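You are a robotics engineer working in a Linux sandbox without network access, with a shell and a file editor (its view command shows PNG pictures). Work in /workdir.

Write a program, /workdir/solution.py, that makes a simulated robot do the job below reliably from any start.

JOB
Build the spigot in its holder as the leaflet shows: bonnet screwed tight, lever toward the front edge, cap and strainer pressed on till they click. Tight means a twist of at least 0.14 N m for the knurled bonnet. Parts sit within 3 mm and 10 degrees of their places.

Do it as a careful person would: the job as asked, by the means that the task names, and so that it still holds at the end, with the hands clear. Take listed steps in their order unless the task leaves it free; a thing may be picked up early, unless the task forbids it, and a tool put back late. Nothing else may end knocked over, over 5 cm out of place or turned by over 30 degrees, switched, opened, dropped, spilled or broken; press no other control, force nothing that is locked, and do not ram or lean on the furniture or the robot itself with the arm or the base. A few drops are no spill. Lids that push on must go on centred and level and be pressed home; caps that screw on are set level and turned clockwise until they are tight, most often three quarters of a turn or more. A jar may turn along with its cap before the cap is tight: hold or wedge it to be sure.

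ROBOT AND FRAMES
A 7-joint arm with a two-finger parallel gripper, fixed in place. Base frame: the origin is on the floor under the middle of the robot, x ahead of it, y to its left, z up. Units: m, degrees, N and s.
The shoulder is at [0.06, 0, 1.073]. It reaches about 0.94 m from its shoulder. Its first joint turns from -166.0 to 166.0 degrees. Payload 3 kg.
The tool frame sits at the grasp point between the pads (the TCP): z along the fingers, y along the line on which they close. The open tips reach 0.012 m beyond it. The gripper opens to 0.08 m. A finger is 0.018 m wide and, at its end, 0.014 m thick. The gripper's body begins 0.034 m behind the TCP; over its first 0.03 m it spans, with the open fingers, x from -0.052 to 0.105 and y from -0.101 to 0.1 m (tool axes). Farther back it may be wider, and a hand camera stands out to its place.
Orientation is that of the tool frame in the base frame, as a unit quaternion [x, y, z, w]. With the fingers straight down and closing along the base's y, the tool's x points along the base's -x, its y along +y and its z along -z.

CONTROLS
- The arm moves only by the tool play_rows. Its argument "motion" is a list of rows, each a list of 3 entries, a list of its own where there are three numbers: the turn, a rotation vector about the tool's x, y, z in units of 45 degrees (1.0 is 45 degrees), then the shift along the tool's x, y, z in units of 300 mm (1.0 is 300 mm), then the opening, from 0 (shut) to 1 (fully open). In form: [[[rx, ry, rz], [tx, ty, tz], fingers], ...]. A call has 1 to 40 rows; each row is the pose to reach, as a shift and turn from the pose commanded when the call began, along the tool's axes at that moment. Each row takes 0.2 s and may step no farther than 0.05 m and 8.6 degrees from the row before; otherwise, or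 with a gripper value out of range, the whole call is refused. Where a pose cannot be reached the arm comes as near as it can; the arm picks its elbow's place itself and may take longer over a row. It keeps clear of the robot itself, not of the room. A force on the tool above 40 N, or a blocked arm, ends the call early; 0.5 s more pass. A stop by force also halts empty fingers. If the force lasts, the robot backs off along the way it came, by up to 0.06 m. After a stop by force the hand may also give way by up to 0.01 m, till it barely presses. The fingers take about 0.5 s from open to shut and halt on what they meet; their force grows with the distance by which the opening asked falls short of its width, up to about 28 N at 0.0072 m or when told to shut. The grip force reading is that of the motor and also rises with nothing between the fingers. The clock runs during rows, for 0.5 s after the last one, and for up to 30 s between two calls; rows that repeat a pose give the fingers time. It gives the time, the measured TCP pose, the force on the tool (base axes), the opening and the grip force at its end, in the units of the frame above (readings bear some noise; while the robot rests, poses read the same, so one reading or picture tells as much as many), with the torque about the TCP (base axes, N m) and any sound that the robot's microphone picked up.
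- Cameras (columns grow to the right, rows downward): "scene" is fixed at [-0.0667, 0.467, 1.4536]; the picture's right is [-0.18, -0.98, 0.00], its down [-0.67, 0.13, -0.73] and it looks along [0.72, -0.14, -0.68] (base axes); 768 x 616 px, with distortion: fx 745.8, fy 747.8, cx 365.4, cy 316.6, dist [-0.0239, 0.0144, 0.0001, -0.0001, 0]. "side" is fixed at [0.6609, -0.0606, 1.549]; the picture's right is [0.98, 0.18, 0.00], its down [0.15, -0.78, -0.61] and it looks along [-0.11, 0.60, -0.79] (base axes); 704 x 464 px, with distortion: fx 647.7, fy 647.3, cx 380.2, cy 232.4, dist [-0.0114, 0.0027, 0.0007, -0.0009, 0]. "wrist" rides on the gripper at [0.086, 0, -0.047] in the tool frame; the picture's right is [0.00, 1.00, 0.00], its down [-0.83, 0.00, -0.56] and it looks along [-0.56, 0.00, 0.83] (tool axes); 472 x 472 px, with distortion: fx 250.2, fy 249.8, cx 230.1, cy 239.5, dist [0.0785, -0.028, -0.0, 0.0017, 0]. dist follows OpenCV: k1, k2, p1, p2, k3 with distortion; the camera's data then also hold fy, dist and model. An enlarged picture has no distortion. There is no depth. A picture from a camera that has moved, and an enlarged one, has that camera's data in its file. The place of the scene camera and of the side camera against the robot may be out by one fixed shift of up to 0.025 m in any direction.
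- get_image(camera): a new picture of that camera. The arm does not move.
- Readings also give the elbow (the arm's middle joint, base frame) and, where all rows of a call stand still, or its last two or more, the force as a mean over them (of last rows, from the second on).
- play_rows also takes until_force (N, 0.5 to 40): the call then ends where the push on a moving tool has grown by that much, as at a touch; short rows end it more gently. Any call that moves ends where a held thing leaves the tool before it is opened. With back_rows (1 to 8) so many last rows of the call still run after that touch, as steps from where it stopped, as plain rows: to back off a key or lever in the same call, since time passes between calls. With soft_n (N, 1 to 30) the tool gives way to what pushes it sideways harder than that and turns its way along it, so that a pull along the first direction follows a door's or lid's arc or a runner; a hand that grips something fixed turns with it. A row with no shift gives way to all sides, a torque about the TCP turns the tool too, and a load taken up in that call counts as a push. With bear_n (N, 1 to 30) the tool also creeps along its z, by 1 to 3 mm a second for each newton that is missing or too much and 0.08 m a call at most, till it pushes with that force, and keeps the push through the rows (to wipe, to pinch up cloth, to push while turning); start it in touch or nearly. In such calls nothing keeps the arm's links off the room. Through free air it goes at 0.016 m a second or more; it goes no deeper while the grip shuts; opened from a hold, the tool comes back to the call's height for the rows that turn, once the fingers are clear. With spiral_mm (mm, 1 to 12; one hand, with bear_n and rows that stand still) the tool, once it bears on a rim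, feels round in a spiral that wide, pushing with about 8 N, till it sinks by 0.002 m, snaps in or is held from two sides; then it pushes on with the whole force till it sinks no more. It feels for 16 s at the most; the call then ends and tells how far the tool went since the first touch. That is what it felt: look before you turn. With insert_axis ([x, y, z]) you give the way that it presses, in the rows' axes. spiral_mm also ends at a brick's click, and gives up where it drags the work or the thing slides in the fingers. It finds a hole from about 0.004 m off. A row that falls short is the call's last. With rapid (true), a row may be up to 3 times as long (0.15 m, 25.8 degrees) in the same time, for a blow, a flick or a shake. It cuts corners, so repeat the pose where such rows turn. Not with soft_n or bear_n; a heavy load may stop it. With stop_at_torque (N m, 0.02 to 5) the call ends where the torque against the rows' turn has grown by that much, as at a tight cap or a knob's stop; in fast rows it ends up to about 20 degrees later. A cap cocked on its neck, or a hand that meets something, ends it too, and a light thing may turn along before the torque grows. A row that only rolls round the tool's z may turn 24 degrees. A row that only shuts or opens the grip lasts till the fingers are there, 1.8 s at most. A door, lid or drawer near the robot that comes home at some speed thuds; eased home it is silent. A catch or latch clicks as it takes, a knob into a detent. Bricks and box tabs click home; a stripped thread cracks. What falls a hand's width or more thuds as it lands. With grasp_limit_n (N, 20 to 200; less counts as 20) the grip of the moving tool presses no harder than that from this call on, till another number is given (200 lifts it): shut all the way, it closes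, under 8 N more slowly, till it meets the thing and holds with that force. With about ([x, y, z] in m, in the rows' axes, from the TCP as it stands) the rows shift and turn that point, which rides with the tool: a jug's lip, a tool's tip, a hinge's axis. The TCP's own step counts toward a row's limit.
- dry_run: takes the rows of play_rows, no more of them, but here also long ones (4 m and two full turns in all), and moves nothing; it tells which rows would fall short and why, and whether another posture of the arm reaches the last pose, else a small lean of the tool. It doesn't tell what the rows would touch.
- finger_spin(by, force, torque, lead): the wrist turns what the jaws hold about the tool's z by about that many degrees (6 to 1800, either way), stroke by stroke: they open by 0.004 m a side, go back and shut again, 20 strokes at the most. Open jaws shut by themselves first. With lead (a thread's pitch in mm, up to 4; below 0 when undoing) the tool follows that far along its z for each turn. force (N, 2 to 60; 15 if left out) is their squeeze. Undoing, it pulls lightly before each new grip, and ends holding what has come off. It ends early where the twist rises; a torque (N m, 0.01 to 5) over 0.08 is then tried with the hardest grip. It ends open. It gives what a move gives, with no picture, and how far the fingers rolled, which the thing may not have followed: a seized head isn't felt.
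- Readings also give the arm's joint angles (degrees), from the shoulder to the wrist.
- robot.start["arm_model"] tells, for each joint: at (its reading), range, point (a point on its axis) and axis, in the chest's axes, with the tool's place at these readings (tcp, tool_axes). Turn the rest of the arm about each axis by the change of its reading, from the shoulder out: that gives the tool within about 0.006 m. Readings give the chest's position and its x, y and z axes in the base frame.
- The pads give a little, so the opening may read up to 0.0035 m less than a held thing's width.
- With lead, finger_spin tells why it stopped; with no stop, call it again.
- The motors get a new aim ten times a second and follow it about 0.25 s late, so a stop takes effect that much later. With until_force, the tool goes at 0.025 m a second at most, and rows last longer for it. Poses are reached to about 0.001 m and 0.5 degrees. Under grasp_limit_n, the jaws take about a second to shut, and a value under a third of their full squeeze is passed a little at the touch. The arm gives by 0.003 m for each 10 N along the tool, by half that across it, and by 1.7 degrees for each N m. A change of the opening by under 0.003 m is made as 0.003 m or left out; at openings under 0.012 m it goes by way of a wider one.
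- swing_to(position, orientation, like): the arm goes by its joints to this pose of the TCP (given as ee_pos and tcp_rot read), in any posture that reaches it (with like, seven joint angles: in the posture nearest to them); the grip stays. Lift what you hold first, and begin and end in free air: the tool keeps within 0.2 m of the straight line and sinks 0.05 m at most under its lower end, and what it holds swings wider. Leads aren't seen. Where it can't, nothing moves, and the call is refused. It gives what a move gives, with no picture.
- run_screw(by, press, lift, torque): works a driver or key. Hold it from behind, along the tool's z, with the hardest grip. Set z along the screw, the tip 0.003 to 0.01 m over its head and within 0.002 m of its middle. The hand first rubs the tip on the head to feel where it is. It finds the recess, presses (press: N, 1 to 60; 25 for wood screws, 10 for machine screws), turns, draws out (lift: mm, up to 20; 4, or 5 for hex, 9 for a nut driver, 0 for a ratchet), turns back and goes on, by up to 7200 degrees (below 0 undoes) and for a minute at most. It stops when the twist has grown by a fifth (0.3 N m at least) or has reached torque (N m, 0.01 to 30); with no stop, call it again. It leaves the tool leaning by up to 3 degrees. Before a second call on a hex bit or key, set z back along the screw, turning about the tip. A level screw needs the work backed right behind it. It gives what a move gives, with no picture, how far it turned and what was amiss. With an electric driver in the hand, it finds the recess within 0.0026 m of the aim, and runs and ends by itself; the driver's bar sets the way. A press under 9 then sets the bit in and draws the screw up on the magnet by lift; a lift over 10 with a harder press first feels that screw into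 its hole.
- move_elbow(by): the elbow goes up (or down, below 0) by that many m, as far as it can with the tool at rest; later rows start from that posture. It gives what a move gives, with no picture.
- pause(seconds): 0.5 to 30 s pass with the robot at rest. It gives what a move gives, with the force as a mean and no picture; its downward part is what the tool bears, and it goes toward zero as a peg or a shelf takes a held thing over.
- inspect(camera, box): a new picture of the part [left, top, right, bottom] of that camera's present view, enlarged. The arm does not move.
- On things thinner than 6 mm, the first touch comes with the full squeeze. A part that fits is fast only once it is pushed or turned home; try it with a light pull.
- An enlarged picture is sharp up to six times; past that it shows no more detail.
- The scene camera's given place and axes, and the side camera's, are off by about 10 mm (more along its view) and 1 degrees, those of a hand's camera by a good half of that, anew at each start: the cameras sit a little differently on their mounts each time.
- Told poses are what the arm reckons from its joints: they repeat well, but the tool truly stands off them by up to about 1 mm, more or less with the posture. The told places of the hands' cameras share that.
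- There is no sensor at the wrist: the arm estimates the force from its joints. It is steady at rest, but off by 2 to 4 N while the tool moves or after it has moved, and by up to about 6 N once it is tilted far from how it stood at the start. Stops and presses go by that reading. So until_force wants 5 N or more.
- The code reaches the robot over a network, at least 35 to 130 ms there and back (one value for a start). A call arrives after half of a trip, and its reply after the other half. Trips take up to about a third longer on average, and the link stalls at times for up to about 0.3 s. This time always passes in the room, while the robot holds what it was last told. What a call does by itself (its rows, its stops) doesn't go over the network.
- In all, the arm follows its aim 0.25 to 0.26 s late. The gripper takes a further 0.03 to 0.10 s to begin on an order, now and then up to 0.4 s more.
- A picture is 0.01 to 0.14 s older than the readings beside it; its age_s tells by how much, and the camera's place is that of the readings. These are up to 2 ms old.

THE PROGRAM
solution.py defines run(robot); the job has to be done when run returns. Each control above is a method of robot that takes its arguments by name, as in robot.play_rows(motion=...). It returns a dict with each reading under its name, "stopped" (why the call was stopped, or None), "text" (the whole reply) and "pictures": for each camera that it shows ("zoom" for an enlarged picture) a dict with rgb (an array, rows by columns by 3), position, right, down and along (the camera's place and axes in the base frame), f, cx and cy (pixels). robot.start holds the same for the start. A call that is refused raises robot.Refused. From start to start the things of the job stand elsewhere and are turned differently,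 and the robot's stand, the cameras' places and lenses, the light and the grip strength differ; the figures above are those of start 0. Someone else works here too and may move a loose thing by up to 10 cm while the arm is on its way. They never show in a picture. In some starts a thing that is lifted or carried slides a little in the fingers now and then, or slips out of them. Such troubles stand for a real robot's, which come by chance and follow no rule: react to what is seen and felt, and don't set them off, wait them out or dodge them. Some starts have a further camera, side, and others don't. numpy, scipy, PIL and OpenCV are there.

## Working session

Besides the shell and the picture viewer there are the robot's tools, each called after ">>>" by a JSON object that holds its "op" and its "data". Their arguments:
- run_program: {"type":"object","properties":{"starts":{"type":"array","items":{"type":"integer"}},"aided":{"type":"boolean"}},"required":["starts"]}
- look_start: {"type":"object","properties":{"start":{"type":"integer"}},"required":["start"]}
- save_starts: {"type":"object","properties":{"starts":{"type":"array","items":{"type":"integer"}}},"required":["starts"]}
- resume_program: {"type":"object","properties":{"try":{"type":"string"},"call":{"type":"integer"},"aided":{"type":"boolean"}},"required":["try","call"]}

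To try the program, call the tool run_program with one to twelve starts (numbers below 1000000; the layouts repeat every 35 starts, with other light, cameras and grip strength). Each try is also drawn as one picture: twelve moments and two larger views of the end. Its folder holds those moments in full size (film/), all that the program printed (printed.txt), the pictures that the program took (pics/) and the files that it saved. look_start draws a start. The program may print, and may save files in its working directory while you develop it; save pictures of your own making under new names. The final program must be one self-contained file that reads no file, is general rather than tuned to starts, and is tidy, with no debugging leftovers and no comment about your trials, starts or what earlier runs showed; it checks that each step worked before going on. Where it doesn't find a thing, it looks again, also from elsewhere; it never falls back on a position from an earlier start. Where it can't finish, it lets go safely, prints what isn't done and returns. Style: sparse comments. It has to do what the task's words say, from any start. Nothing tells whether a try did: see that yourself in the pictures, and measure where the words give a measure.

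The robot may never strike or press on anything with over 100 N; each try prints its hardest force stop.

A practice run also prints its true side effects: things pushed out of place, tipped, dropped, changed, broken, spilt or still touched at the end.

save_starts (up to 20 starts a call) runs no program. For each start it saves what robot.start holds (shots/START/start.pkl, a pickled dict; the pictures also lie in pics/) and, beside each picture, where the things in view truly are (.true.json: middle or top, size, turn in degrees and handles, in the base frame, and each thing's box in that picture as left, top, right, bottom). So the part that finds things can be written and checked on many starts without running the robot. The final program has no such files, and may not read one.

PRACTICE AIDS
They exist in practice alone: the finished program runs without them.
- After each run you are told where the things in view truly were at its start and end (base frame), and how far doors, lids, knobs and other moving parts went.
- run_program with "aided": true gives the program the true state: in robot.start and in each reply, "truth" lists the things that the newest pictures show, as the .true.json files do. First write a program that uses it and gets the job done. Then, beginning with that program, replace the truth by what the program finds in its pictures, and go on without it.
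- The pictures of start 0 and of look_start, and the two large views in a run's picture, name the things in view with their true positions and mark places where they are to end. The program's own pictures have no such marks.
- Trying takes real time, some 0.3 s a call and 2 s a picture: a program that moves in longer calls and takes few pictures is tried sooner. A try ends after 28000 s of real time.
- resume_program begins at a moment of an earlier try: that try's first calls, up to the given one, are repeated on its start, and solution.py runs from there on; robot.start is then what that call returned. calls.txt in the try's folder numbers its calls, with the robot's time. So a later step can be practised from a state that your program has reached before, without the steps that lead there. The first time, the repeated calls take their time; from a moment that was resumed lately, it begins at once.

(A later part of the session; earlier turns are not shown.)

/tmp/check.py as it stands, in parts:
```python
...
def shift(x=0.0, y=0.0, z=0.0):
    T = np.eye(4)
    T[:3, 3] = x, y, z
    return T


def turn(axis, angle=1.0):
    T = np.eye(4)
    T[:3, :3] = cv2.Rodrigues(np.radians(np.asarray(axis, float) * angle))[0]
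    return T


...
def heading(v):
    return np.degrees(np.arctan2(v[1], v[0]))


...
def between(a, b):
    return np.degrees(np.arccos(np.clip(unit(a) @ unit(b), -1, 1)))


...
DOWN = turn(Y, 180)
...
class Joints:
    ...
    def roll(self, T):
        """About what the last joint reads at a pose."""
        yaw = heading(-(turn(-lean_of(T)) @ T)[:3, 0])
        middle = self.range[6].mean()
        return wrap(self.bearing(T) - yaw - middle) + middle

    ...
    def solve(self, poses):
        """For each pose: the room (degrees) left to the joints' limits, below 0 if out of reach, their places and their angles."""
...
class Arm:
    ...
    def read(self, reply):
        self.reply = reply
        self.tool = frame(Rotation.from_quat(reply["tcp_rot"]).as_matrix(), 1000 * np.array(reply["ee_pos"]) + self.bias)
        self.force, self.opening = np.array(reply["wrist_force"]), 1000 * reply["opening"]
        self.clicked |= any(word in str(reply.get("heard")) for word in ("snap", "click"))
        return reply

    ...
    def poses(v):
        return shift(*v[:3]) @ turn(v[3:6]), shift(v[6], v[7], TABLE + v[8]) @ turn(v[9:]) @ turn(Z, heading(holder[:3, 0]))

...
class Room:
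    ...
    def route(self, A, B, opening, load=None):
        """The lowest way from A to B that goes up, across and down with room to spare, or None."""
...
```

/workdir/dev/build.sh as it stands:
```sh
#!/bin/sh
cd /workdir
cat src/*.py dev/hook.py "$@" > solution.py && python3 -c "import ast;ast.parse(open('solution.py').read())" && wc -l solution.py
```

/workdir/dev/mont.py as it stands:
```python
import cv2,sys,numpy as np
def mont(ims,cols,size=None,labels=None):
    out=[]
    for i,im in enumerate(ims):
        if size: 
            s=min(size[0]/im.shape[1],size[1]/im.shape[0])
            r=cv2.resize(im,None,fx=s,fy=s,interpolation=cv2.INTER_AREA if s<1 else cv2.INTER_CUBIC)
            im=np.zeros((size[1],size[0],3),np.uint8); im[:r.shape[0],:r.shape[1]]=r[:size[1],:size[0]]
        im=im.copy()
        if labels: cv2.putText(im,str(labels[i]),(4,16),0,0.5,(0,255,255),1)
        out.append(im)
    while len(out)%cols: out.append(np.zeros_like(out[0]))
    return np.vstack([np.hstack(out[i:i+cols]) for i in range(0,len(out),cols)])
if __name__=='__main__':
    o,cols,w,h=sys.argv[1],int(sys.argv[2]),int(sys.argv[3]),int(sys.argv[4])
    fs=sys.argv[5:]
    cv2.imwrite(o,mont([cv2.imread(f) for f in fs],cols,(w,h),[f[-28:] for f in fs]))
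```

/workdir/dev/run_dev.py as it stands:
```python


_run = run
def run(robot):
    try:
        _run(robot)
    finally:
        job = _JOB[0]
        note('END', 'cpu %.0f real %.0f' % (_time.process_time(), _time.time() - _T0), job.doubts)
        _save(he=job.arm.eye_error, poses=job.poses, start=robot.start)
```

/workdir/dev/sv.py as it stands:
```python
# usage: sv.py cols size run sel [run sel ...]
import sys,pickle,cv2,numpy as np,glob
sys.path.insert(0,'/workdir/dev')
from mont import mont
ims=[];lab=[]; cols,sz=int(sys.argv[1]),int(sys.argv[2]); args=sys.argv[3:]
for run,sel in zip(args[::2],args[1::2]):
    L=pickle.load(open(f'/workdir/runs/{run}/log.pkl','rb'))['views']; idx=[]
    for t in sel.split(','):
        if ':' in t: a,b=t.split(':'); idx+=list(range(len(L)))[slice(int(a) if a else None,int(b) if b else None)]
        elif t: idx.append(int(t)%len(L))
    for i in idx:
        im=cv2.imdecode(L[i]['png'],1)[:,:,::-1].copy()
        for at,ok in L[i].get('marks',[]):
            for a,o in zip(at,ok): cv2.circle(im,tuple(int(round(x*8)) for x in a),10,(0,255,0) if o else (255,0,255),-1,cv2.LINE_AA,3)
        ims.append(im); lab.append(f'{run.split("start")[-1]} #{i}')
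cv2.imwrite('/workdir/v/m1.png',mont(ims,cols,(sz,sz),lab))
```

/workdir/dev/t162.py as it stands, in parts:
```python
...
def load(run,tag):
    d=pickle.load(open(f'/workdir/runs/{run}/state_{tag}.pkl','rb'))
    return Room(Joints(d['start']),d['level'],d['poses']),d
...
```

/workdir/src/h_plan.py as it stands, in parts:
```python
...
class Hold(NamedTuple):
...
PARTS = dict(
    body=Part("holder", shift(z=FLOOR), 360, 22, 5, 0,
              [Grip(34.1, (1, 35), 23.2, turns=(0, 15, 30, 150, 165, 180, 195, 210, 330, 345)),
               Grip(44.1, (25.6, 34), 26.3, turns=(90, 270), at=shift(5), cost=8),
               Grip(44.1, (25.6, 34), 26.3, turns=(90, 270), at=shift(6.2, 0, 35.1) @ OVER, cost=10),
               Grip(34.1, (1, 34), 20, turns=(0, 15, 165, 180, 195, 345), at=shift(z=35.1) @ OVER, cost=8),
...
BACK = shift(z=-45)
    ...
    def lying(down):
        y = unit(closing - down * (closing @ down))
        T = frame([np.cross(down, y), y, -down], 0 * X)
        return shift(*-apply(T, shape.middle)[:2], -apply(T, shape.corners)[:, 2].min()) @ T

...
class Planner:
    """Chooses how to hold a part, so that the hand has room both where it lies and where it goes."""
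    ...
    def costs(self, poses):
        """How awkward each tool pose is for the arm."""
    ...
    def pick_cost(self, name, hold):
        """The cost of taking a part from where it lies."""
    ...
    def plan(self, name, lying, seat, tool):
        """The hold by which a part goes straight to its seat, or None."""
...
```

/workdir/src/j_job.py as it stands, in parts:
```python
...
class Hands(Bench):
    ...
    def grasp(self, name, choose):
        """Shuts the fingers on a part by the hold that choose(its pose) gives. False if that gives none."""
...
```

```bash
cd /workdir && cat /tmp/m0.txt; dev/build.sh dev/run_dev.py
```

```text
067_start109:seal lean/slack/beside  34/6/3.5 34/7/2.6 39/14/1.8 38/12/1.7 38/13/2.4 34/10/1.2 38/11/2.9 34/6/3.8 37/11/2.4 38/11/2.8 39/13/1.4 33/6/4.9
2309 solution.py
```

>>> {"op": "run_program", "data": {"starts": [162,171,179,190,192,196,197,206]}}

```text
start 162: the program ran to its end; ended at 695 s after 368 calls; force stops 0; side effects: none; picture: runs/071_start162/film.png
truly, at the start (base frame, m): spigot body middle [0.677, 0.01, 0.758], turned -94.0 degrees; valve liner middle [0.777, -0.299, 0.755], turned 63.0 degrees; valve core middle [0.769, -0.156, 0.773], turned 14.0 degrees; stem seal middle [0.933, -0.057, 0.755], turned -52.0 degrees; spigot lever middle [0.667, -0.114, 0.746], turned -138.0 degrees; shank gasket middle [0.889, -0.09, 0.762], turned -142.0 degrees; knurled bonnet middle [0.753, 0.105, 0.75], turned -64.0 degrees; stem cap middle [0.721, -0.213, 0.748], turned -57.0 degrees; mesh strainer middle [0.847, -0.129, 0.757], turned 114.0 degrees; gift bottle middle [0.486, 0.1, 0.812], turned -70.0 degrees; gift bottle middle [0.547, 0.161, 0.812], turned -45.0 degrees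; carrying handle middle [0.34, 0.192, 0.761], turned 45.0 degrees; handle rest middle [0.339, 0.191, 0.749], turned -45.0 degrees; gift bottle middle [0.607, 0.221, 0.812], turned -20.0 degrees; carrier base middle [0.424, 0.276, 0.746], turned -45.0 degrees; handle knob middle [0.456, 0.392, 0.75], turned -45.0 degrees
truly, at the end (base frame, m): spigot body middle [0.77, -0.057, 0.792], turned -44.0 degrees; valve liner middle [0.77, -0.056, 0.793], turned 46.0 degrees; valve core middle [0.77, -0.056, 0.811], turned -47.0 degrees; stem seal middle [0.77, -0.057, 0.811], turned -156.0 degrees; spigot lever middle [0.667, -0.114, 0.746], turned -138.0 degrees; shank gasket middle [0.611, -0.015, 0.756], turned 40.0 degrees; knurled bonnet middle [0.77, -0.056, 0.812], turned -59.0 degrees; stem cap middle [0.721, -0.213, 0.748], turned -57.0 degrees; mesh strainer middle [0.628, -0.073, 0.751], turned 142.0 degrees; gift bottle middle [0.486, 0.1, 0.812], turned -70.0 degrees; gift bottle middle [0.547, 0.161, 0.812], turned -45.0 degrees; gift bottle middle [0.607, 0.221, 0.812], turned -20.0 degrees; carrying handle middle [0.34, 0.192, 0.761], turned 45.0 degrees; handle rest middle [0.339, 0.191, 0.749], turned -45.0 degrees
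Not fitted: lever, cap, gasket, strainer.
Trouble: the fingers met something above the lever.

start 171: the program ran to its end; ended at 946 s after 500 calls; force stops 1, the hardest at 40 N; side effects: none; picture: runs/071_start171/film.png
truly, at the start (base frame, m): spigot body middle [0.215, 0.609, 0.758], turned 107.0 degrees; valve liner middle [0.331, 0.501, 0.755], turned 132.0 degrees; valve core middle [0.371, 0.424, 0.773], turned -69.0 degrees; stem seal middle [0.51, 0.721, 0.755], turned 0.0 degrees; spigot lever middle [0.44, 0.444, 0.746], turned -167.0 degrees; shank gasket middle [0.51, 0.666, 0.762], turned -90.0 degrees; knurled bonnet middle [0.425, 0.71, 0.75], turned -56.0 degrees; stem cap middle [0.485, 0.431, 0.748], turned -6.0 degrees; mesh strainer middle [0.514, 0.609, 0.757], turned 167.0 degrees
truly, at the end (base frame, m): spigot body middle [0.433, 0.604, 0.792], turned 0.0 degrees; valve liner middle [0.433, 0.605, 0.793], turned 180.0 degrees; valve core middle [0.433, 0.605, 0.811], turned 180.0 degrees; stem seal middle [0.433, 0.605, 0.811], turned 133.0 degrees; spigot lever middle [0.433, 0.584, 0.828], turned 0.0 degrees; shank gasket middle [0.463, 0.604, 0.792], turned 90.0 degrees; knurled bonnet middle [0.433, 0.604, 0.812], turned -6.0 degrees; stem cap middle [0.433, 0.605, 0.843], turned -7.0 degrees; mesh strainer middle [0.5, 0.604, 0.792], turned -90.0 degrees; gift bottle middle [0.123, 0.515, 0.812], turned -25.0 degrees; gift bottle middle [0.123, 0.6, 0.812], turned 0.0 degrees; gift bottle middle [0.123, 0.685, 0.812], turned 25.0 degrees; parts rest middle [0.509, 0.665, 0.748], turned 0.0 degrees
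The spigot is built.

start 179: the program ran to its end; ended at 698 s after 475 calls; force stops 0; side effects: none; picture: runs/071_start179/film.png
truly, at the start (base frame, m): spigot body middle [0.597, 0.11, 0.758], turned 135.0 degrees; valve liner middle [0.656, 0.196, 0.755], turned -154.0 degrees; valve core middle [0.698, 0.318, 0.773], turned -46.0 degrees; stem seal middle [0.94, 0.046, 0.755], turned -54.0 degrees; spigot lever middle [0.75, -0.047, 0.746], turned 36.0 degrees; shank gasket middle [0.896, 0.013, 0.762], turned -144.0 degrees; knurled bonnet middle [0.701, 0.233, 0.75], turned -36.0 degrees; stem cap middle [0.746, -0.137, 0.748], turned -35.0 degrees; mesh strainer middle [0.853, -0.024, 0.757], turned 113.0 degrees; gift bottle middle [0.486, 0.242, 0.812], turned -70.0 degrees; carrying handle middle [0.34, 0.333, 0.761], turned 45.0 degrees; gift bottle middle [0.547, 0.302, 0.812], turned -45.0 degrees; handle rest middle [0.339, 0.332, 0.749], turned -45.0 degrees; carrier base middle [0.424, 0.417, 0.746], turned -45.0 degrees; gift bottle middle [0.607, 0.362, 0.812], turned -20.0 degrees; handle knob middle [0.456, 0.534, 0.75], turned -45.0 degrees
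truly, at the end (base frame, m): spigot body middle [0.77, 0.086, 0.792], turned -44.0 degrees; valve liner middle [0.77, 0.086, 0.793], turned -134.0 degrees; valve core middle [0.77, 0.086, 0.811], turned -43.0 degrees; stem seal middle [0.769, 0.085, 0.811], turned -176.0 degrees; spigot lever middle [0.755, 0.07, 0.829], turned -43.0 degrees; shank gasket middle [0.791, 0.065, 0.792], turned 46.0 degrees; knurled bonnet middle [0.769, 0.086, 0.812], turned -50.0 degrees; stem cap middle [0.77, 0.086, 0.843], turned -16.0 degrees; mesh strainer middle [0.818, 0.04, 0.792], turned 46.0 degrees; gift bottle middle [0.486, 0.242, 0.812], turned -70.0 degrees; gift bottle middle [0.547, 0.302, 0.812], turned -45.0 degrees; gift bottle middle [0.607, 0.362, 0.812], turned -20.0 degrees; carrying handle middle [0.34, 0.333, 0.761], turned 45.0 degrees
The spigot is built.

start 190: the program ran to its end; ended at 918 s after 526 calls; force stops 0; side effects: none; picture: runs/071_start190/film.png
truly, at the start (base frame, m): spigot body middle [0.636, 0.55, 0.758], turned -123.0 degrees; valve liner middle [0.564, 0.309, 0.755], turned -158.0 degrees; valve core middle [0.655, 0.456, 0.773], turned 143.0 degrees; stem seal middle [0.745, 0.523, 0.755], turned 3.0 degrees; spigot lever middle [0.663, 0.393, 0.746], turned 16.0 degrees; shank gasket middle [0.747, 0.468, 0.762], turned -87.0 degrees; knurled bonnet middle [0.49, 0.449, 0.75], turned 81.0 degrees; stem cap middle [0.641, 0.325, 0.748], turned -22.0 degrees; mesh strainer middle [0.754, 0.411, 0.757], turned 169.0 degrees; gift bottle middle [0.273, 0.365, 0.812], turned -25.0 degrees; gift bottle middle [0.273, 0.45, 0.812], turned 0.0 degrees; carrying handle middle [0.105, 0.326, 0.761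], turned 90.0 degrees
truly, at the end (base frame, m): spigot body middle [0.586, 0.455, 0.792], turned 0.0 degrees; valve liner middle [0.586, 0.455, 0.793], turned -180.0 degrees; valve core middle [0.586, 0.455, 0.811], turned -177.0 degrees; stem seal middle [0.586, 0.455, 0.811], turned 85.0 degrees; spigot lever middle [0.587, 0.433, 0.829], turned 3.0 degrees; shank gasket middle [0.615, 0.455, 0.792], turned 90.0 degrees; knurled bonnet middle [0.585, 0.455, 0.812], turned 10.0 degrees; stem cap middle [0.586, 0.455, 0.843], turned -15.0 degrees; mesh strainer middle [0.652, 0.455, 0.792], turned -90.0 degrees; gift bottle middle [0.273, 0.365, 0.812], turned -25.0 degrees; gift bottle middle [0.273, 0.45, 0.812], turned 0.0 degrees; gift bottle middle [0.273, 0.535, 0.812], turned 25.0 degrees; carrying handle middle [0.105, 0.326, 0.761], turned 90.0 degrees; handle rest middle [0.105, 0.325, 0.749], turned 0.0 degrees
The spigot is built.

start 192: the program ran to its end; ended at 690 s after 439 calls; force stops 0; side effects: none; picture: runs/071_start192/film.png
truly, at the start (base frame, m): spigot body middle [0.459, 0.383, 0.758], turned 90.0 degrees; valve liner middle [0.645, 0.342, 0.755], turned 144.0 degrees; valve core middle [0.629, 0.39, 0.773], turned -40.0 degrees; stem seal middle [0.748, 0.546, 0.755], turned -6.0 degrees; spigot lever middle [0.537, 0.369, 0.746], turned -12.0 degrees; shank gasket middle [0.742, 0.492, 0.762], turned -96.0 degrees; knurled bonnet middle [0.475, 0.493, 0.75], turned 29.0 degrees; stem cap middle [0.697, 0.351, 0.748], turned -108.0 degrees; mesh strainer middle [0.741, 0.434, 0.757], turned 161.0 degrees; gift bottle middle [0.273, 0.415, 0.812], turned -25.0 degrees
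truly, at the end (base frame, m): spigot body middle [0.583, 0.504, 0.792], turned 0.0 degrees; valve liner middle [0.584, 0.504, 0.794], turned 178.0 degrees; valve core middle [0.583, 0.504, 0.811], turned -176.0 degrees; stem seal middle [0.583, 0.504, 0.811], turned 127.0 degrees; spigot lever middle [0.585, 0.483, 0.828], turned 4.0 degrees; shank gasket middle [0.613, 0.504, 0.792], turned 90.0 degrees; knurled bonnet middle [0.583, 0.504, 0.812], turned -20.0 degrees; stem cap middle [0.583, 0.504, 0.843], turned -99.0 degrees; mesh strainer middle [0.65, 0.504, 0.792], turned 90.0 degrees; gift bottle middle [0.273, 0.415, 0.812], turned -25.0 degrees; gift bottle middle [0.273, 0.5, 0.812], turned 0.0 degrees; gift bottle middle [0.273, 0.585, 0.812], turned 25.0 degrees; carrying handle middle [0.105, 0.376, 0.761], turned 90.0 degrees; handle rest middle [0.105, 0.375, 0.749], turned 0.0 degrees
The spigot is built.

start 196: the program ran to its end; ended at 492 s after 282 calls; force stops 0; side effects: none; picture: runs/071_start196/film.png
truly, at the start (base frame, m): spigot body middle [0.326, 0.498, 0.758], turned 124.0 degrees; valve liner middle [0.706, 0.582, 0.755], turned -26.0 degrees; valve core middle [0.518, 0.417, 0.773], turned 151.0 degrees; stem seal middle [0.601, 0.632, 0.755], turned 20.0 degrees; spigot lever middle [0.561, 0.443, 0.746], turned 172.0 degrees; shank gasket middle [0.62, 0.581, 0.762], turned -70.0 degrees; knurled bonnet middle [0.437, 0.594, 0.75], turned -67.0 degrees; stem cap middle [0.613, 0.46, 0.748], turned 26.0 degrees; mesh strainer middle [0.644, 0.529, 0.757], turned -173.0 degrees; gift bottle middle [0.223, 0.465, 0.812], turned -25.0 degrees
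truly, at the end (base frame, m): spigot body middle [0.536, 0.555, 0.792], turned -2.0 degrees; valve liner middle [0.536, 0.555, 0.793], turned -3.0 degrees; valve core middle [0.536, 0.555, 0.811], turned 180.0 degrees; stem seal middle [0.536, 0.555, 0.811], turned 148.0 degrees; spigot lever middle [0.561, 0.443, 0.746], turned 172.0 degrees; shank gasket middle [0.433, 0.486, 0.756], turned 61.0 degrees; knurled bonnet middle [0.536, 0.555, 0.812], turned -99.0 degrees; stem cap middle [0.613, 0.46, 0.748], turned 26.0 degrees; mesh strainer middle [0.644, 0.529, 0.757], turned -147.0 degrees; gift bottle middle [0.223, 0.465, 0.812], turned -25.0 degrees; gift bottle middle [0.223, 0.55, 0.812], turned 0.0 degrees; gift bottle middle [0.223, 0.635, 0.812], turned 25.0 degrees; carrying handle middle [0.055, 0.426, 0.761], turned 90.0 degrees; parts rest middle [0.62, 0.58, 0.748], turned 20.0 degrees
Not fitted: lever, cap, gasket, strainer.
Trouble: the way to the lever is not clear.

start 197: the program ran to its end; ended at 812 s after 516 calls; force stops 0; side effects: none; picture: runs/071_start197/film.png
truly, at the start (base frame, m): spigot body middle [0.677, 0.01, 0.758], turned -94.0 degrees; valve liner middle [0.777, -0.299, 0.755], turned 63.0 degrees; valve core middle [0.769, -0.156, 0.773], turned 14.0 degrees; stem seal middle [0.933, -0.057, 0.755], turned -52.0 degrees; spigot lever middle [0.667, -0.114, 0.746], turned -138.0 degrees; shank gasket middle [0.889, -0.09, 0.762], turned -142.0 degrees; knurled bonnet middle [0.753, 0.105, 0.75], turned -64.0 degrees; stem cap middle [0.721, -0.213, 0.748], turned -57.0 degrees; mesh strainer middle [0.847, -0.129, 0.757], turned 114.0 degrees; gift bottle middle [0.486, 0.1,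 0.812], turned -70.0 degrees; gift bottle middle [0.547, 0.161, 0.812], turned -45.0 degrees; gift bottle middle [0.607, 0.221, 0.812], turned -20.0 degrees; carrying handle middle [0.34, 0.192, 0.761], turned 45.0 degrees; carrier base middle [0.424, 0.276, 0.746], turned -45.0 degrees; handle rest middle [0.339, 0.191, 0.749], turned -45.0 degrees; handle knob middle [0.456, 0.392, 0.75], turned -45.0 degrees
truly, at the end (base frame, m): spigot body middle [0.769, -0.056, 0.792], turned -44.0 degrees; valve liner middle [0.769, -0.055, 0.793], turned 45.0 degrees; valve core middle [0.77, -0.055, 0.811], turned -51.0 degrees; stem seal middle [0.769, -0.056, 0.811], turned -164.0 degrees; spigot lever middle [0.753, -0.069, 0.828], turned -51.0 degrees; shank gasket middle [0.791, -0.076, 0.792], turned 46.0 degrees; knurled bonnet middle [0.769, -0.055, 0.812], turned -74.0 degrees; stem cap middle [0.77, -0.055, 0.843], turned -73.0 degrees; mesh strainer middle [0.817, -0.102, 0.792], turned -134.0 degrees; gift bottle middle [0.486, 0.1, 0.812], turned -70.0 degrees; gift bottle middle [0.547, 0.161, 0.812], turned -45.0 degrees; gift bottle middle [0.607, 0.221, 0.812], turned -20.0 degrees; carrying handle middle [0.34, 0.192, 0.761], turned 45.0 degrees; handle rest middle [0.339, 0.191, 0.749], turned -45.0 degrees
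The spigot is built.

start 206: the program ran to its end; ended at 970 s after 532 calls; force stops 0; side effects: none; picture: runs/071_start206/film.png
truly, at the start (base frame, m): spigot body middle [0.215, 0.609, 0.758], turned 107.0 degrees; valve liner middle [0.331, 0.501, 0.755], turned 132.0 degrees; valve core middle [0.371, 0.424, 0.773], turned -69.0 degrees; stem seal middle [0.51, 0.721, 0.755], turned 0.0 degrees; spigot lever middle [0.44, 0.444, 0.746], turned -167.0 degrees; shank gasket middle [0.51, 0.666, 0.762], turned -90.0 degrees; knurled bonnet middle [0.425, 0.71, 0.75], turned -56.0 degrees; stem cap middle [0.485, 0.431, 0.748], turned -6.0 degrees; mesh strainer middle [0.514, 0.609, 0.757], turned 167.0 degrees; gift bottle middle [0.123, 0.515, 0.812], turned -25.0 degrees
truly, at the end (base frame, m): spigot body middle [0.435, 0.605, 0.792], turned -1.0 degrees; valve liner middle [0.435, 0.605, 0.793], turned 89.0 degrees; valve core middle [0.435, 0.605, 0.811], turned -180.0 degrees; stem seal middle [0.435, 0.605, 0.811], turned 125.0 degrees; spigot lever middle [0.435, 0.584, 0.828], turned 0.0 degrees; shank gasket middle [0.465, 0.604, 0.792], turned 89.0 degrees; knurled bonnet middle [0.435, 0.605, 0.812], turned 86.0 degrees; stem cap middle [0.435, 0.605, 0.843], turned 3.0 degrees; mesh strainer middle [0.502, 0.604, 0.792], turned 90.0 degrees; gift bottle middle [0.123, 0.515, 0.812], turned -25.0 degrees; gift bottle middle [0.123, 0.6, 0.812], turned 0.0 degrees; gift bottle middle [0.123, 0.685, 0.812], turned 25.0 degrees; parts rest middle [0.51, 0.665, 0.748], turned 0.0 degrees
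The spigot is built.
```

```bash
cd /workdir && for r in 071_start162 071_start196; do echo "== $r"; grep -n "DONE bonnet" runs/$r/notes.txt; awk '/DONE bonnet/{f=1} f' runs/$r/notes.txt | cut -c1-190 | head -34; done
```

```text
== 071_start162
227:c298 DONE bonnet
c298 DONE bonnet
c298 lever plan lean 3 roll -51 G [-0.2 -21.1 14.2 | z 0.070 -0.000 -0.998 yaw -0.0] 61.90
c300    stayed 0.80 [2.1, 0.7, -0.1] moved 0.85 [2.2, 0.7, -0.2]
c300 lever lies [681.1 -128.7 739.1 | z -0.007 -0.009 1.000 yaw -138.8] 0.85 change [2.16 0.71 -0.27 | -0.0 -0.0 -0.2] #120
c301    stayed 0.15 [-0.3, -0.3, -0.0] moved 0.69 [-1.4, -1.9, -0.0]
c301 cap lies [719.94 -211.70 739.17 | 0.2 0.0 -2.4] 0.69 change [-1.35 -1.90 -0.05 | -0.0 0.0 0.0] #121
c302    stayed 0.04 [0.1, 0.2, 0.8] moved 0.12 [0.2, 11.3, 1.1]
c302 strainer lies [643.1 -54.6 750.5 | z -0.649 -0.761 0.011 yaw -143.9] 0.13 change [0.24 11.25 1.08 | 0.3 -0.6 -0.0] #122
c302 lever plan lean 4 roll -51 G [-0.2 -21.1 14.2 | z 0.070 -0.000 -0.998 yaw -0.0] 61.90
c304    stopped: stopped in row 6: the force on the tool changed by as much as was asked; the commanded pose now lies on the row's line, as far along as the tool got [0.7, -0.2, 0.4]
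c305 AGAIN the fingers met something above the lever
c305 lever plan lean 0 roll -51 G [-4.5 -21.1 13.6 | z -0.000 0.000 -1.000 yaw -0.0] 61.90
c307    stayed 0.85 [0.1, -0.0, -0.2] moved 0.85 [0.1, -0.0, -0.2]
c307 lever lies [681.0 -128.8 739.1 | z -0.000 0.000 1.000 yaw -138.9] 0.85 change [0.12 -0.02 -0.21 | 0.0 0.0 -0.1] #123
c307 lever plan lean 0 roll -51 G [-4.5 -21.1 13.6 | z -0.000 0.000 -1.000 yaw -0.0] 61.90
c309    stopped: stopped in row 6: the force on the tool changed by as much as was asked; the commanded pose now lies on the row's line, as far along as the tool got [1.2, 0.9, 1.4]
c310 AGAIN the fingers met something above the lever
c310 lever plan lean 4 roll -50 G [-4.9 -21.1 16.4 | z 0.070 -0.000 -0.998 yaw -0.0] 61.90
c312    stayed 0.83 [-0.0, 0.0, -0.1] moved 0.83 [-0.0, 0.0, -0.1]
c312 lever lies [681.1 -128.8 739.1 | z -0.003 -0.001 1.000 yaw -138.8] 0.85 change [-0.13 0.04 -0.20 | 0.1 0.2 0.1] #124
c312 lever plan lean 4 roll -50 G [-4.9 -21.1 16.4 | z 0.070 -0.000 -0.998 yaw -0.0] 61.90
c314    stopped: stopped in row 6: the force on the tool changed by as much as was asked; the commanded pose now lies on the row's line, as far along as the tool got [1.1, 0.9, 0.5]
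c315 AGAIN the fingers met something above the lever
c315 lever plan lean 4 roll -51 G [-0.4 -21.1 17.1 | z 0.070 -0.000 -0.998 yaw -0.0] 61.90
c317    stayed 0.85 [0.3, -0.1, -0.3] moved 0.85 [0.3, -0.1, -0.3]
c317 lever lies [680.8 -128.9 739.0 | z -0.002 -0.001 1.000 yaw -138.9] 0.86 change [0.25 -0.08 -0.29 | 0.0 0.1 -0.1] #125
c317 lever plan lean 4 roll -51 G [-0.4 -21.1 17.1 | z 0.070 -0.000 -0.998 yaw -0.0] 61.90
c319    stopped: stopped in row 6: the force on the tool changed by as much as was asked; the commanded pose now lies on the row's line, as far along as the tool got [0.6, 0.8, -0.5]
c320 AGAIN the fingers met something above the lever
c320 lever plan lean 10 roll -54 G [0.6 -21.1 15.0 | z -0.174 0.000 -0.985 yaw -0.0] 61.90
c322    stayed 0.80 [0.1, 0.2, -0.2] moved 0.80 [0.1, 0.2, -0.2]
c322 lever lies [680.9 -129.1 739.1 | z -0.001 -0.000 1.000 yaw -139.0] 0.81 change [0.08 0.25 -0.23 | 0.0 0.0 -0.1] #126
c322 lever plan lean 10 roll -54 G [0.6 -21.1 15.0 | z -0.174 0.000 -0.985 yaw -0.0] 61.90
c324    stopped: stopped in row 5: the force on the tool changed by as much as was asked; the commanded pose now lies on the row's line, as far along as the tool got [0.5, 1.1, -0.6]
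== 071_start196
219:c281 DONE bonnet
c281 DONE bonnet
c281 lever plan lean 15 roll 135 G [0.0 0.9 15.5 | z -0.000 -0.259 -0.966 yaw -90.0] 19.90
c281    no route [536.5 554.7 865.4 | z -0.002 0.013 -1.000 yaw -111.8] [556.5 410.0 797.8 | z 0.034 0.257 -0.966 yaw 82.4]
c281 AGAIN the way to the lever is not clear
c281 lever plan lean 15 roll 135 G [0.0 0.9 15.5 | z -0.000 -0.259 -0.966 yaw -90.0] 19.90
c281    no route [536.5 554.7 865.4 | z -0.002 0.013 -1.000 yaw -111.8] [556.5 410.0 797.8 | z 0.034 0.257 -0.966 yaw 82.4]
c281 AGAIN the way to the lever is not clear
c281 lever plan lean 15 roll 135 G [0.0 0.9 15.5 | z -0.000 -0.259 -0.966 yaw -90.0] 19.90
c281    no route [536.5 554.7 865.4 | z -0.002 0.013 -1.000 yaw -111.8] [556.5 410.0 797.8 | z 0.034 0.257 -0.966 yaw 82.4]
c281 AGAIN the way to the lever is not clear
c281 lever plan lean 15 roll 135 G [0.0 0.9 15.5 | z -0.000 -0.259 -0.966 yaw -90.0] 19.90
c281    no route [536.5 554.7 865.4 | z -0.002 0.013 -1.000 yaw -111.8] [556.5 410.0 797.8 | z 0.034 0.257 -0.966 yaw 82.4]
c281 AGAIN the way to the lever is not clear
c281 lever plan lean 15 roll 135 G [0.0 0.9 15.5 | z -0.000 -0.259 -0.966 yaw -90.0] 19.90
c281    no route [536.5 554.7 865.4 | z -0.002 0.013 -1.000 yaw -111.8] [556.5 410.0 797.8 | z 0.034 0.257 -0.966 yaw 82.4]
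c281 AGAIN the way to the lever is not clear
c281 lever plan lean 15 roll 135 G [0.0 0.9 15.5 | z -0.000 -0.259 -0.966 yaw -90.0] 19.90
c281    no route [536.5 554.7 865.4 | z -0.002 0.013 -1.000 yaw -111.8] [556.5 410.0 797.8 | z 0.034 0.257 -0.966 yaw 82.4]
c281 AGAIN the way to the lever is not clear
c281 lever plan lean 15 roll 135 G [0.0 0.9 15.5 | z -0.000 -0.259 -0.966 yaw -90.0] 19.90
c281    no route [536.5 554.7 865.4 | z -0.002 0.013 -1.000 yaw -111.8] [556.5 410.0 797.8 | z 0.034 0.257 -0.966 yaw 82.4]
c281 AGAIN the way to the lever is not clear
c281 lever plan lean 15 roll 135 G [0.0 0.9 15.5 | z -0.000 -0.259 -0.966 yaw -90.0] 19.90
c281    no route [536.5 554.7 865.4 | z -0.002 0.013 -1.000 yaw -111.8] [556.5 410.0 797.8 | z 0.034 0.257 -0.966 yaw 82.4]
c281 AGAIN the way to the lever is not clear
c281 lever plan lean 15 roll 135 G [0.0 0.9 15.5 | z -0.000 -0.259 -0.966 yaw -90.0] 19.90
c281    no route [536.5 554.7 865.4 | z -0.002 0.013 -1.000 yaw -111.8] [556.5 410.0 797.8 | z 0.034 0.257 -0.966 yaw 82.4]
c281 AGAIN the way to the lever is not clear
c281 lever plan lean 15 roll 135 G [0.0 0.9 15.5 | z -0.000 -0.259 -0.966 yaw -90.0] 19.90
c281    no route [536.5 554.7 865.4 | z -0.002 0.013 -1.000 yaw -111.8] [556.5 410.0 797.8 | z 0.034 0.257 -0.966 yaw 82.4]
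c281 AGAIN the way to the lever is not clear
c281 lever plan lean 15 roll 135 G [0.0 0.9 15.5 | z -0.000 -0.259 -0.966 yaw -90.0] 19.90
c281    no route [536.5 554.7 865.4 | z -0.002 0.013 -1.000 yaw -111.8] [556.5 410.0 797.8 | z 0.034 0.257 -0.966 yaw 82.4]
c281 AGAIN the way to the lever is not clear
```

```bash
cd /workdir && grep -h -n -E "set down at|hemmed" runs/071_start162/notes.txt runs/071_start196/notes.txt | cut -c1-200; for r in runs/071_start*/ runs/067_start{127,130}/ runs/066_start{85,91,102}/; do echo $r; awk '/(strainer|gasket|seal|core) set down at/{w[$2]=1} /(strainer|gasket|seal|core) lies/{if(w[$2]){print "   ",$0; w[$2]=0}}' $r/notes.txt | cut -c1-170; done; python3 dev/sv.py 4 330 071_start162 119:124 071_start196 -3: ; cp v/m1.png v/m2.png
```

```text
24:c37 hemmed in seal
38:c50 seal set down at [-160.0 -145.0 5.3 | z -0.009 -0.155 0.988 yaw 85.9] settles [-160.0 -145.0 2.6 | z 0.001 0.001 1.000 yaw 85.9]
40:c57 hemmed in gasket
52:c71 gasket set down at [-140.0 -85.0 16.1 | z -0.997 0.081 0.001 yaw 85.4] settles [-140.0 -85.0 16.1 | z -0.997 0.081 0.001 yaw 85.4]
54:c80 hemmed in strainer
62:c90 strainer set down at [-101.3 -91.1 11.7 | z 0.096 -0.995 0.001 yaw -164.0] settles [-101.3 -91.1 11.7 | z 0.096 -0.995 0.001 yaw -164.0]
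27:c40 hemmed in seal
39:c54 seal set down at [-120.0 -145.0 4.7 | z -0.116 0.104 0.988 yaw 139.9] settles [-120.0 -145.0 2.5 | z 0.001 -0.000 1.000 yaw 139.9]
42:c61 hemmed in gasket
54:c73 gasket set down at [-100.0 -65.0 15.5 | z 0.875 -0.484 -0.001 yaw -119.2] settles [-100.0 -65.0 15.5 | z 0.875 -0.484 -0.001 yaw -119.2]
runs/071_start162/
    c100 gasket lies [610.5 -13.2 754.9 | z -0.632 0.775 0.006 yaw 39.8] 0.77 change [-0.10 0.75 2.40 | 0.5 -0.1 0.0] #42
    c216 seal lies [555.7 -41.9 741.2 | z 0.003 -0.000 1.000 yaw 40.1] 0.80 change [0.20 0.13 -0.42 | 0.1 0.1 -0.0] #83
    c302 strainer lies [643.1 -54.6 750.5 | z -0.649 -0.761 0.011 yaw -143.9] 0.13 change [0.24 11.25 1.08 | 0.3 -0.6 -0.0] #122
runs/071_start171/
    c93 strainer lies [265.7 471.4 750.3 | z 0.507 -0.862 0.003 yaw -1.0] 0.05 change [0.03 -0.37 0.69 | -0.5 -0.1 0.0] #37
    c399 gasket lies [308.6 598.1 754.3 | z -0.334 0.942 0.006 yaw -161.7] 0.74 change [1.15 4.59 -0.20 | -0.2 -0.3 0.0] #164
runs/071_start179/
    c76 strainer lies [666.0 131.2 751.7 | z -0.769 0.638 -0.045 yaw -37.9] 0.66 change [-0.86 -2.56 0.59 | -0.2 2.6 0.0] #34
    c202 seal lies [654.8 -2.1 741.3 | z 0.001 0.000 1.000 yaw 60.5] 0.79 change [1.59 0.25 -0.43 | 0.0 0.1 0.1] #80
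runs/071_start190/
    c214 seal lies [425.1 313.1 741.8 | z -0.002 0.003 1.000 yaw 80.4] 0.81 change [0.95 0.04 -0.53 | -0.1 0.1 -0.0] #78
    c452 strainer lies [426.9 519.7 751.8 | z -0.138 0.990 -0.036 yaw -84.1] 0.75 change [-0.40 2.65 1.81 | 2.2 2.1 0.1] #173
runs/071_start192/
    c188 seal lies [426.5 580.8 741.5 | z 0.000 0.001 1.000 yaw 80.3] 0.81 change [0.50 0.17 -0.46 | 0.0 0.1 -0.0] #73
    c238 strainer lies [414.4 526.7 751.8 | z 0.770 -0.637 -0.040 yaw 144.1] 0.66 change [-0.69 -2.61 0.78 | -0.3 2.3 -0.0] #94
runs/071_start196/
    c200 seal lies [416.8 409.2 741.0 | z -0.000 0.003 1.000 yaw 139.8] 0.78 change [-2.13 -0.19 -0.22 | 0.1 0.1 0.0] #81
runs/071_start197/
    c77 strainer lies [597.4 17.3 750.4 | z 0.621 -0.783 0.033 yaw -46.0] 0.17 change [0.39 12.04 -0.58 | 2.8 -1.9 -0.1] #36
    c197 seal lies [555.6 -43.3 741.0 | z 0.003 -0.001 1.000 yaw 39.7] 0.82 change [0.57 0.43 -0.57 | 0.2 0.1 -0.0] #79
runs/071_start206/
    c96 strainer lies [274.7 471.9 752.0 | z 0.160 -0.986 -0.049 yaw 97.9] 0.76 change [-0.85 0.19 0.82 | 0.3 2.8 0.0] #38
    c437 gasket lies [319.8 603.3 754.9 | z -0.344 0.939 0.001 yaw -160.0] 0.86 change [-1.17 -4.70 2.77 | 0.7 -0.2 -0.0] #169
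runs/067_start127/
    c205 core lies [610.1 -17.0 739.4 | z 0.002 0.000 1.000 yaw -152.3] 0.66 change [0.59 -0.37 0.93 | -0.0 -0.1 -0.0] #74
    c231 seal lies [554.6 -44.8 741.8 | z 0.002 0.002 1.000 yaw 39.7] 0.73 change [0.67 0.27 -0.11 | -0.0 0.1 0.0] #85
    c460 strainer lies [615.2 -85.7 752.3 | z -0.494 0.868 -0.051 yaw -63.4] 0.70 change [-1.28 2.17 1.41 | 0.4 2.9 0.0] #176
runs/067_start130/
    c191 seal lies [295.4 560.3 741.7 | z -0.000 0.001 1.000 yaw 39.6] 0.81 change [0.35 1.04 -0.34 | -0.1 0.0 -0.0] #75
    c415 strainer lies [400.1 491.0 751.8 | z -0.187 -0.981 -0.046 yaw 73.5] 0.62 change [-0.70 2.12 1.64 | 0.7 2.7 0.0] #169
runs/066_start85/
    c403 strainer lies [434.0 299.8 750.8 | z -0.758 0.651 -0.038 yaw -38.0] 0.79 change [-0.22 1.21 0.93 | 1.2 2.2 0.0] #164
runs/066_start91/
    c357 gasket lies [418.7 416.2 755.4 | z 0.987 -0.161 -0.006 yaw -167.3] 0.12 change [-0.10 6.26 1.97 | -0.2 0.4 0.0] #150
runs/066_start102/
```

View /workdir/v/m2.png

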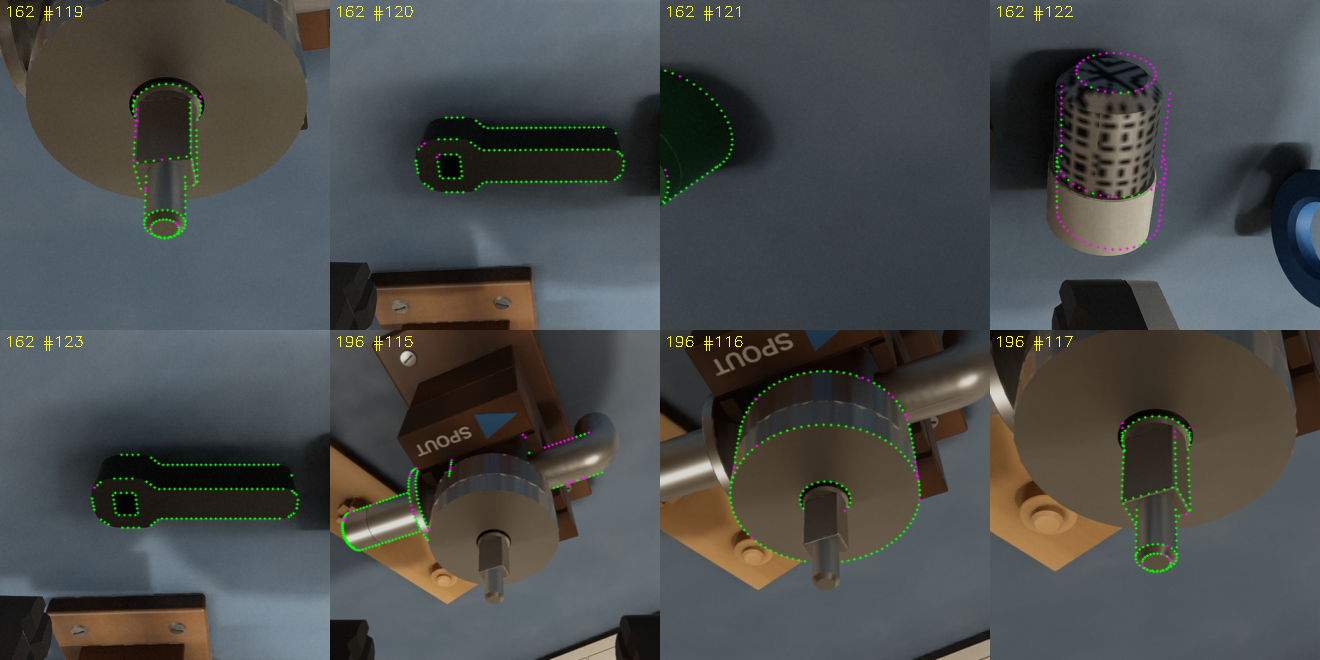

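```bash
cd /workdir && cat > dev/t196.py <<'E'
__name__='x'
exec(open('/workdir/dev/t162.py').read())
np.set_printoptions(precision=1,suppress=True,linewidth=180)
room,d=load('071_start196','bonnet'); H=inv(room.poses['holder'])
for n,T in room.poses.items(): print(n,(H@T)[:3,3],'%.0f'%heading((H@T)[:3,0]))
A=shift(536.5,554.7,865.4)@turn(Z,-111.8+180)@DOWN
P=Planner(room); seat=room.poses['core']@PARTS['lever'].seat
print('seat yaw',heading((H@seat)[:3,0]),'A roll',room.joints.roll(A))
for k in range(8):
    h=P.plan('lever',room.poses['lever'],seat,A); t=h.lying@h.grasp
    s,_,ang=room.joints.solve([t,t@BACK,shift(z=60)@t@BACK])
    print(h.width,h.grasp[:3,3],'lean %.0f roll %.0f'%(between(-Z,t[:3,2]),room.joints.roll(t)),'cost',P.costs([t]),'pick %.1f'%P.pick_cost('lever',h),'slack',s,ang[0],'route',room.route(A,t@BACK,80) is not None)
    P.tried+= [t]*5
E
OMP_NUM_THREADS=1 python3 dev/t196.py
```

```text
holder [0. 0. 0.] -0
leaflet [ -0.7 189.1  -0.1] 13
rest [84.8 26.1 -0.6] 20
strainer [ 89.8 -32.8  18.2] -160
lever [  23.2 -132.7   -0.6] 173
cap [ 77.  -95.3  -0.7] 0
bottle [223. 466. 739.] [-312.3  -89.8   -0.2] 0
bottle [223. 636. 739.] [-312.6   80.2   -0.1] 0
bottle [223. 550. 739.] [-312.4   -5.8   -0.1] 0
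gasket [-99.9 -64.9  14.9] -119
body [ 1.   0.2 34.4] -1
liner [ 1.   0.2 38.4] 179
core [ 1.   0.2 38.4] -2
seal [ 1.3  0.2 70.6] 89
bonnet [ 1.   0.2 61.9] -1
seat yaw -2.1673982237228917 A roll -18.863333391795123
19.9 [ 0.   0.9 15.5] lean 15 roll 135 cost [5.9] pick 0.0 slack [6.1 5.  1.1] [ 38.5  43.9   2.2 107.7  26.8  19.2 112.9] route False
19.9 [ 0.   1.6 18.3] lean 15 roll 135 cost [5.9] pick 0.0 slack [6.1 4.9 1.1] [ 38.4  43.4   2.2 108.   26.7  19.3 112.9] route False
19.9 [-0.  -3.5 16.7] lean 15 roll 135 cost [6.] pick 0.0 slack [5.4 4.3 0.5] [ 38.7  44.1   2.2 107.1  26.3  19.5 113.6] route False
19.9 [ 0.   5.2 14.4] lean 15 roll 134 cost [5.8] pick 0.0 slack [6.9 5.7 1.7] [ 38.2  43.7   2.3 108.3  27.2  18.9 112.1] route True
19.9 [-0.  -2.8 19.1] lean 15 roll 135 cost [6.] pick 0.0 slack [5.3 4.3 0.5] [ 38.7  43.7   2.1 107.4  26.2  19.7 113.7] route False
19.9 [ 0.   5.8 16.8] lean 15 roll 134 cost [5.8] pick 0.0 slack [6.8 5.6 1.7] [ 38.1  43.3   2.3 108.6  27.2  19.  112.2] route True
12 [ -0.  -25.7  18.2] lean 25 roll 134 cost [5.3] pick 0.0 slack [15.5 16.9 19.3] [ 38.5  45.8   4.8 104.4  50.5  16.6  91.7] route True
12 [ -0.  -24.6  20.4] lean 25 roll 134 cost [5.3] pick 0.0 slack [15.5 17.  19.2] [ 38.4  45.4   4.7 104.7  50.5  16.7  91.7] route True
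```

```bash
cd /workdir && grep -n "def go" -A22 src/i_bench.py && grep -n "def confirm" -A18 src/j_job.py && grep -n "def move_aside" -A8 src/j_job.py && sed -n 18,30p src/g_room.py
```

```text
44:    def go(self, goal):
45-        """Travels to a pose; where the arm gets stuck, it begins afresh from high up. False if it doesn't get there."""
46-        arm = self.arm
47-        for retry in False, True:
48-            load = apply(self.held, skin_of(self.holding)) if self.holding else None
49-            way = self.room.route(arm.aim, goal, max(arm.opening, arm.asked), load)
50-            if way is None: note("   no route", arm.aim, goal)
51-            if way is None:
52-                break
53-            stopped = arm.travel(way)
54-            if near(arm.tool, goal, 4, 2):
55-                return True
56-            note("   stuck", stopped, arm.tool, goal, arm.reply["joint angles"])
57-            if retry or "held thing" in str(stopped):
58-                break
59-            self.soar(self.parking())
60-        return False
61-
62-    def overlook(self, point, tilts=(34, 42, 50, 58, 66), rolls=(-160, -130)):
63-        """A wide picture of the bench round a point, from above all that stands there; None if out of reach."""
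64-        arm = self.arm
65-        goals = [self.aimed(point, 405 / np.cos(np.radians(tilt - 34)), roll, tilt) for tilt in tilts for roll in rolls]
66-        for goal, slack in zip(goals, arm.joints.solve(goals)[0]):
31:    def confirm(self, name, extent):
32-        """Refits a part, and if it has shifted, what lies beside it. It is forgotten if it isn't there."""
33-        off = self.refit(name, extent)
34-        if name in self.built:
35-            return
36-        place = self.poses[name][:3, 3]
37-        if off is None:
38-            if norm(self.last_seen.get(name, 0) - place) < 15:
39-                self.fallen.add(name)
40-            self.last_seen[name] = self.poses.pop(name)[:3, 3]
41-            raise Again(f"the {name} is not where it was")
42-        for other in ("rest", *self.loose(name)) if off > 1.2 and extent > 5 else ():
43-            if other in self.poses and SHAPES[other].distance(apply(inv(self.poses[other]), place[None]))[0] < 55:
44-                self.refit(other, extent)
45-
46-    def loose(self, but):
47-        return [name for name in PARTS if name in self.poses and name not in self.built and name != but]
48-
49-    def in_hand(self):
153:    def move_aside(self, name):
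154-        if self.grasp(name, lambda T: self.planner.plan_aside(name, T, self.arm.tool)):
155-            self.lift()
156-            self.set_down()
157-            return True
158-        return False
159-
160-    def shove(self, name):
161-        """Pushes a fallen part out into the open. False if there is no way to."""
def skin_of(name):
    return SHAPES[name].skin(4)


class Room:
    """What stands where, and how near the robot comes to it."""

    def __init__(self, joints, level=TABLE, poses=()):
        self.joints, self.level, self.poses = joints, level, dict(poses)

    def copy(self):
        return Room(self.joints, self.level, self.poses)
```

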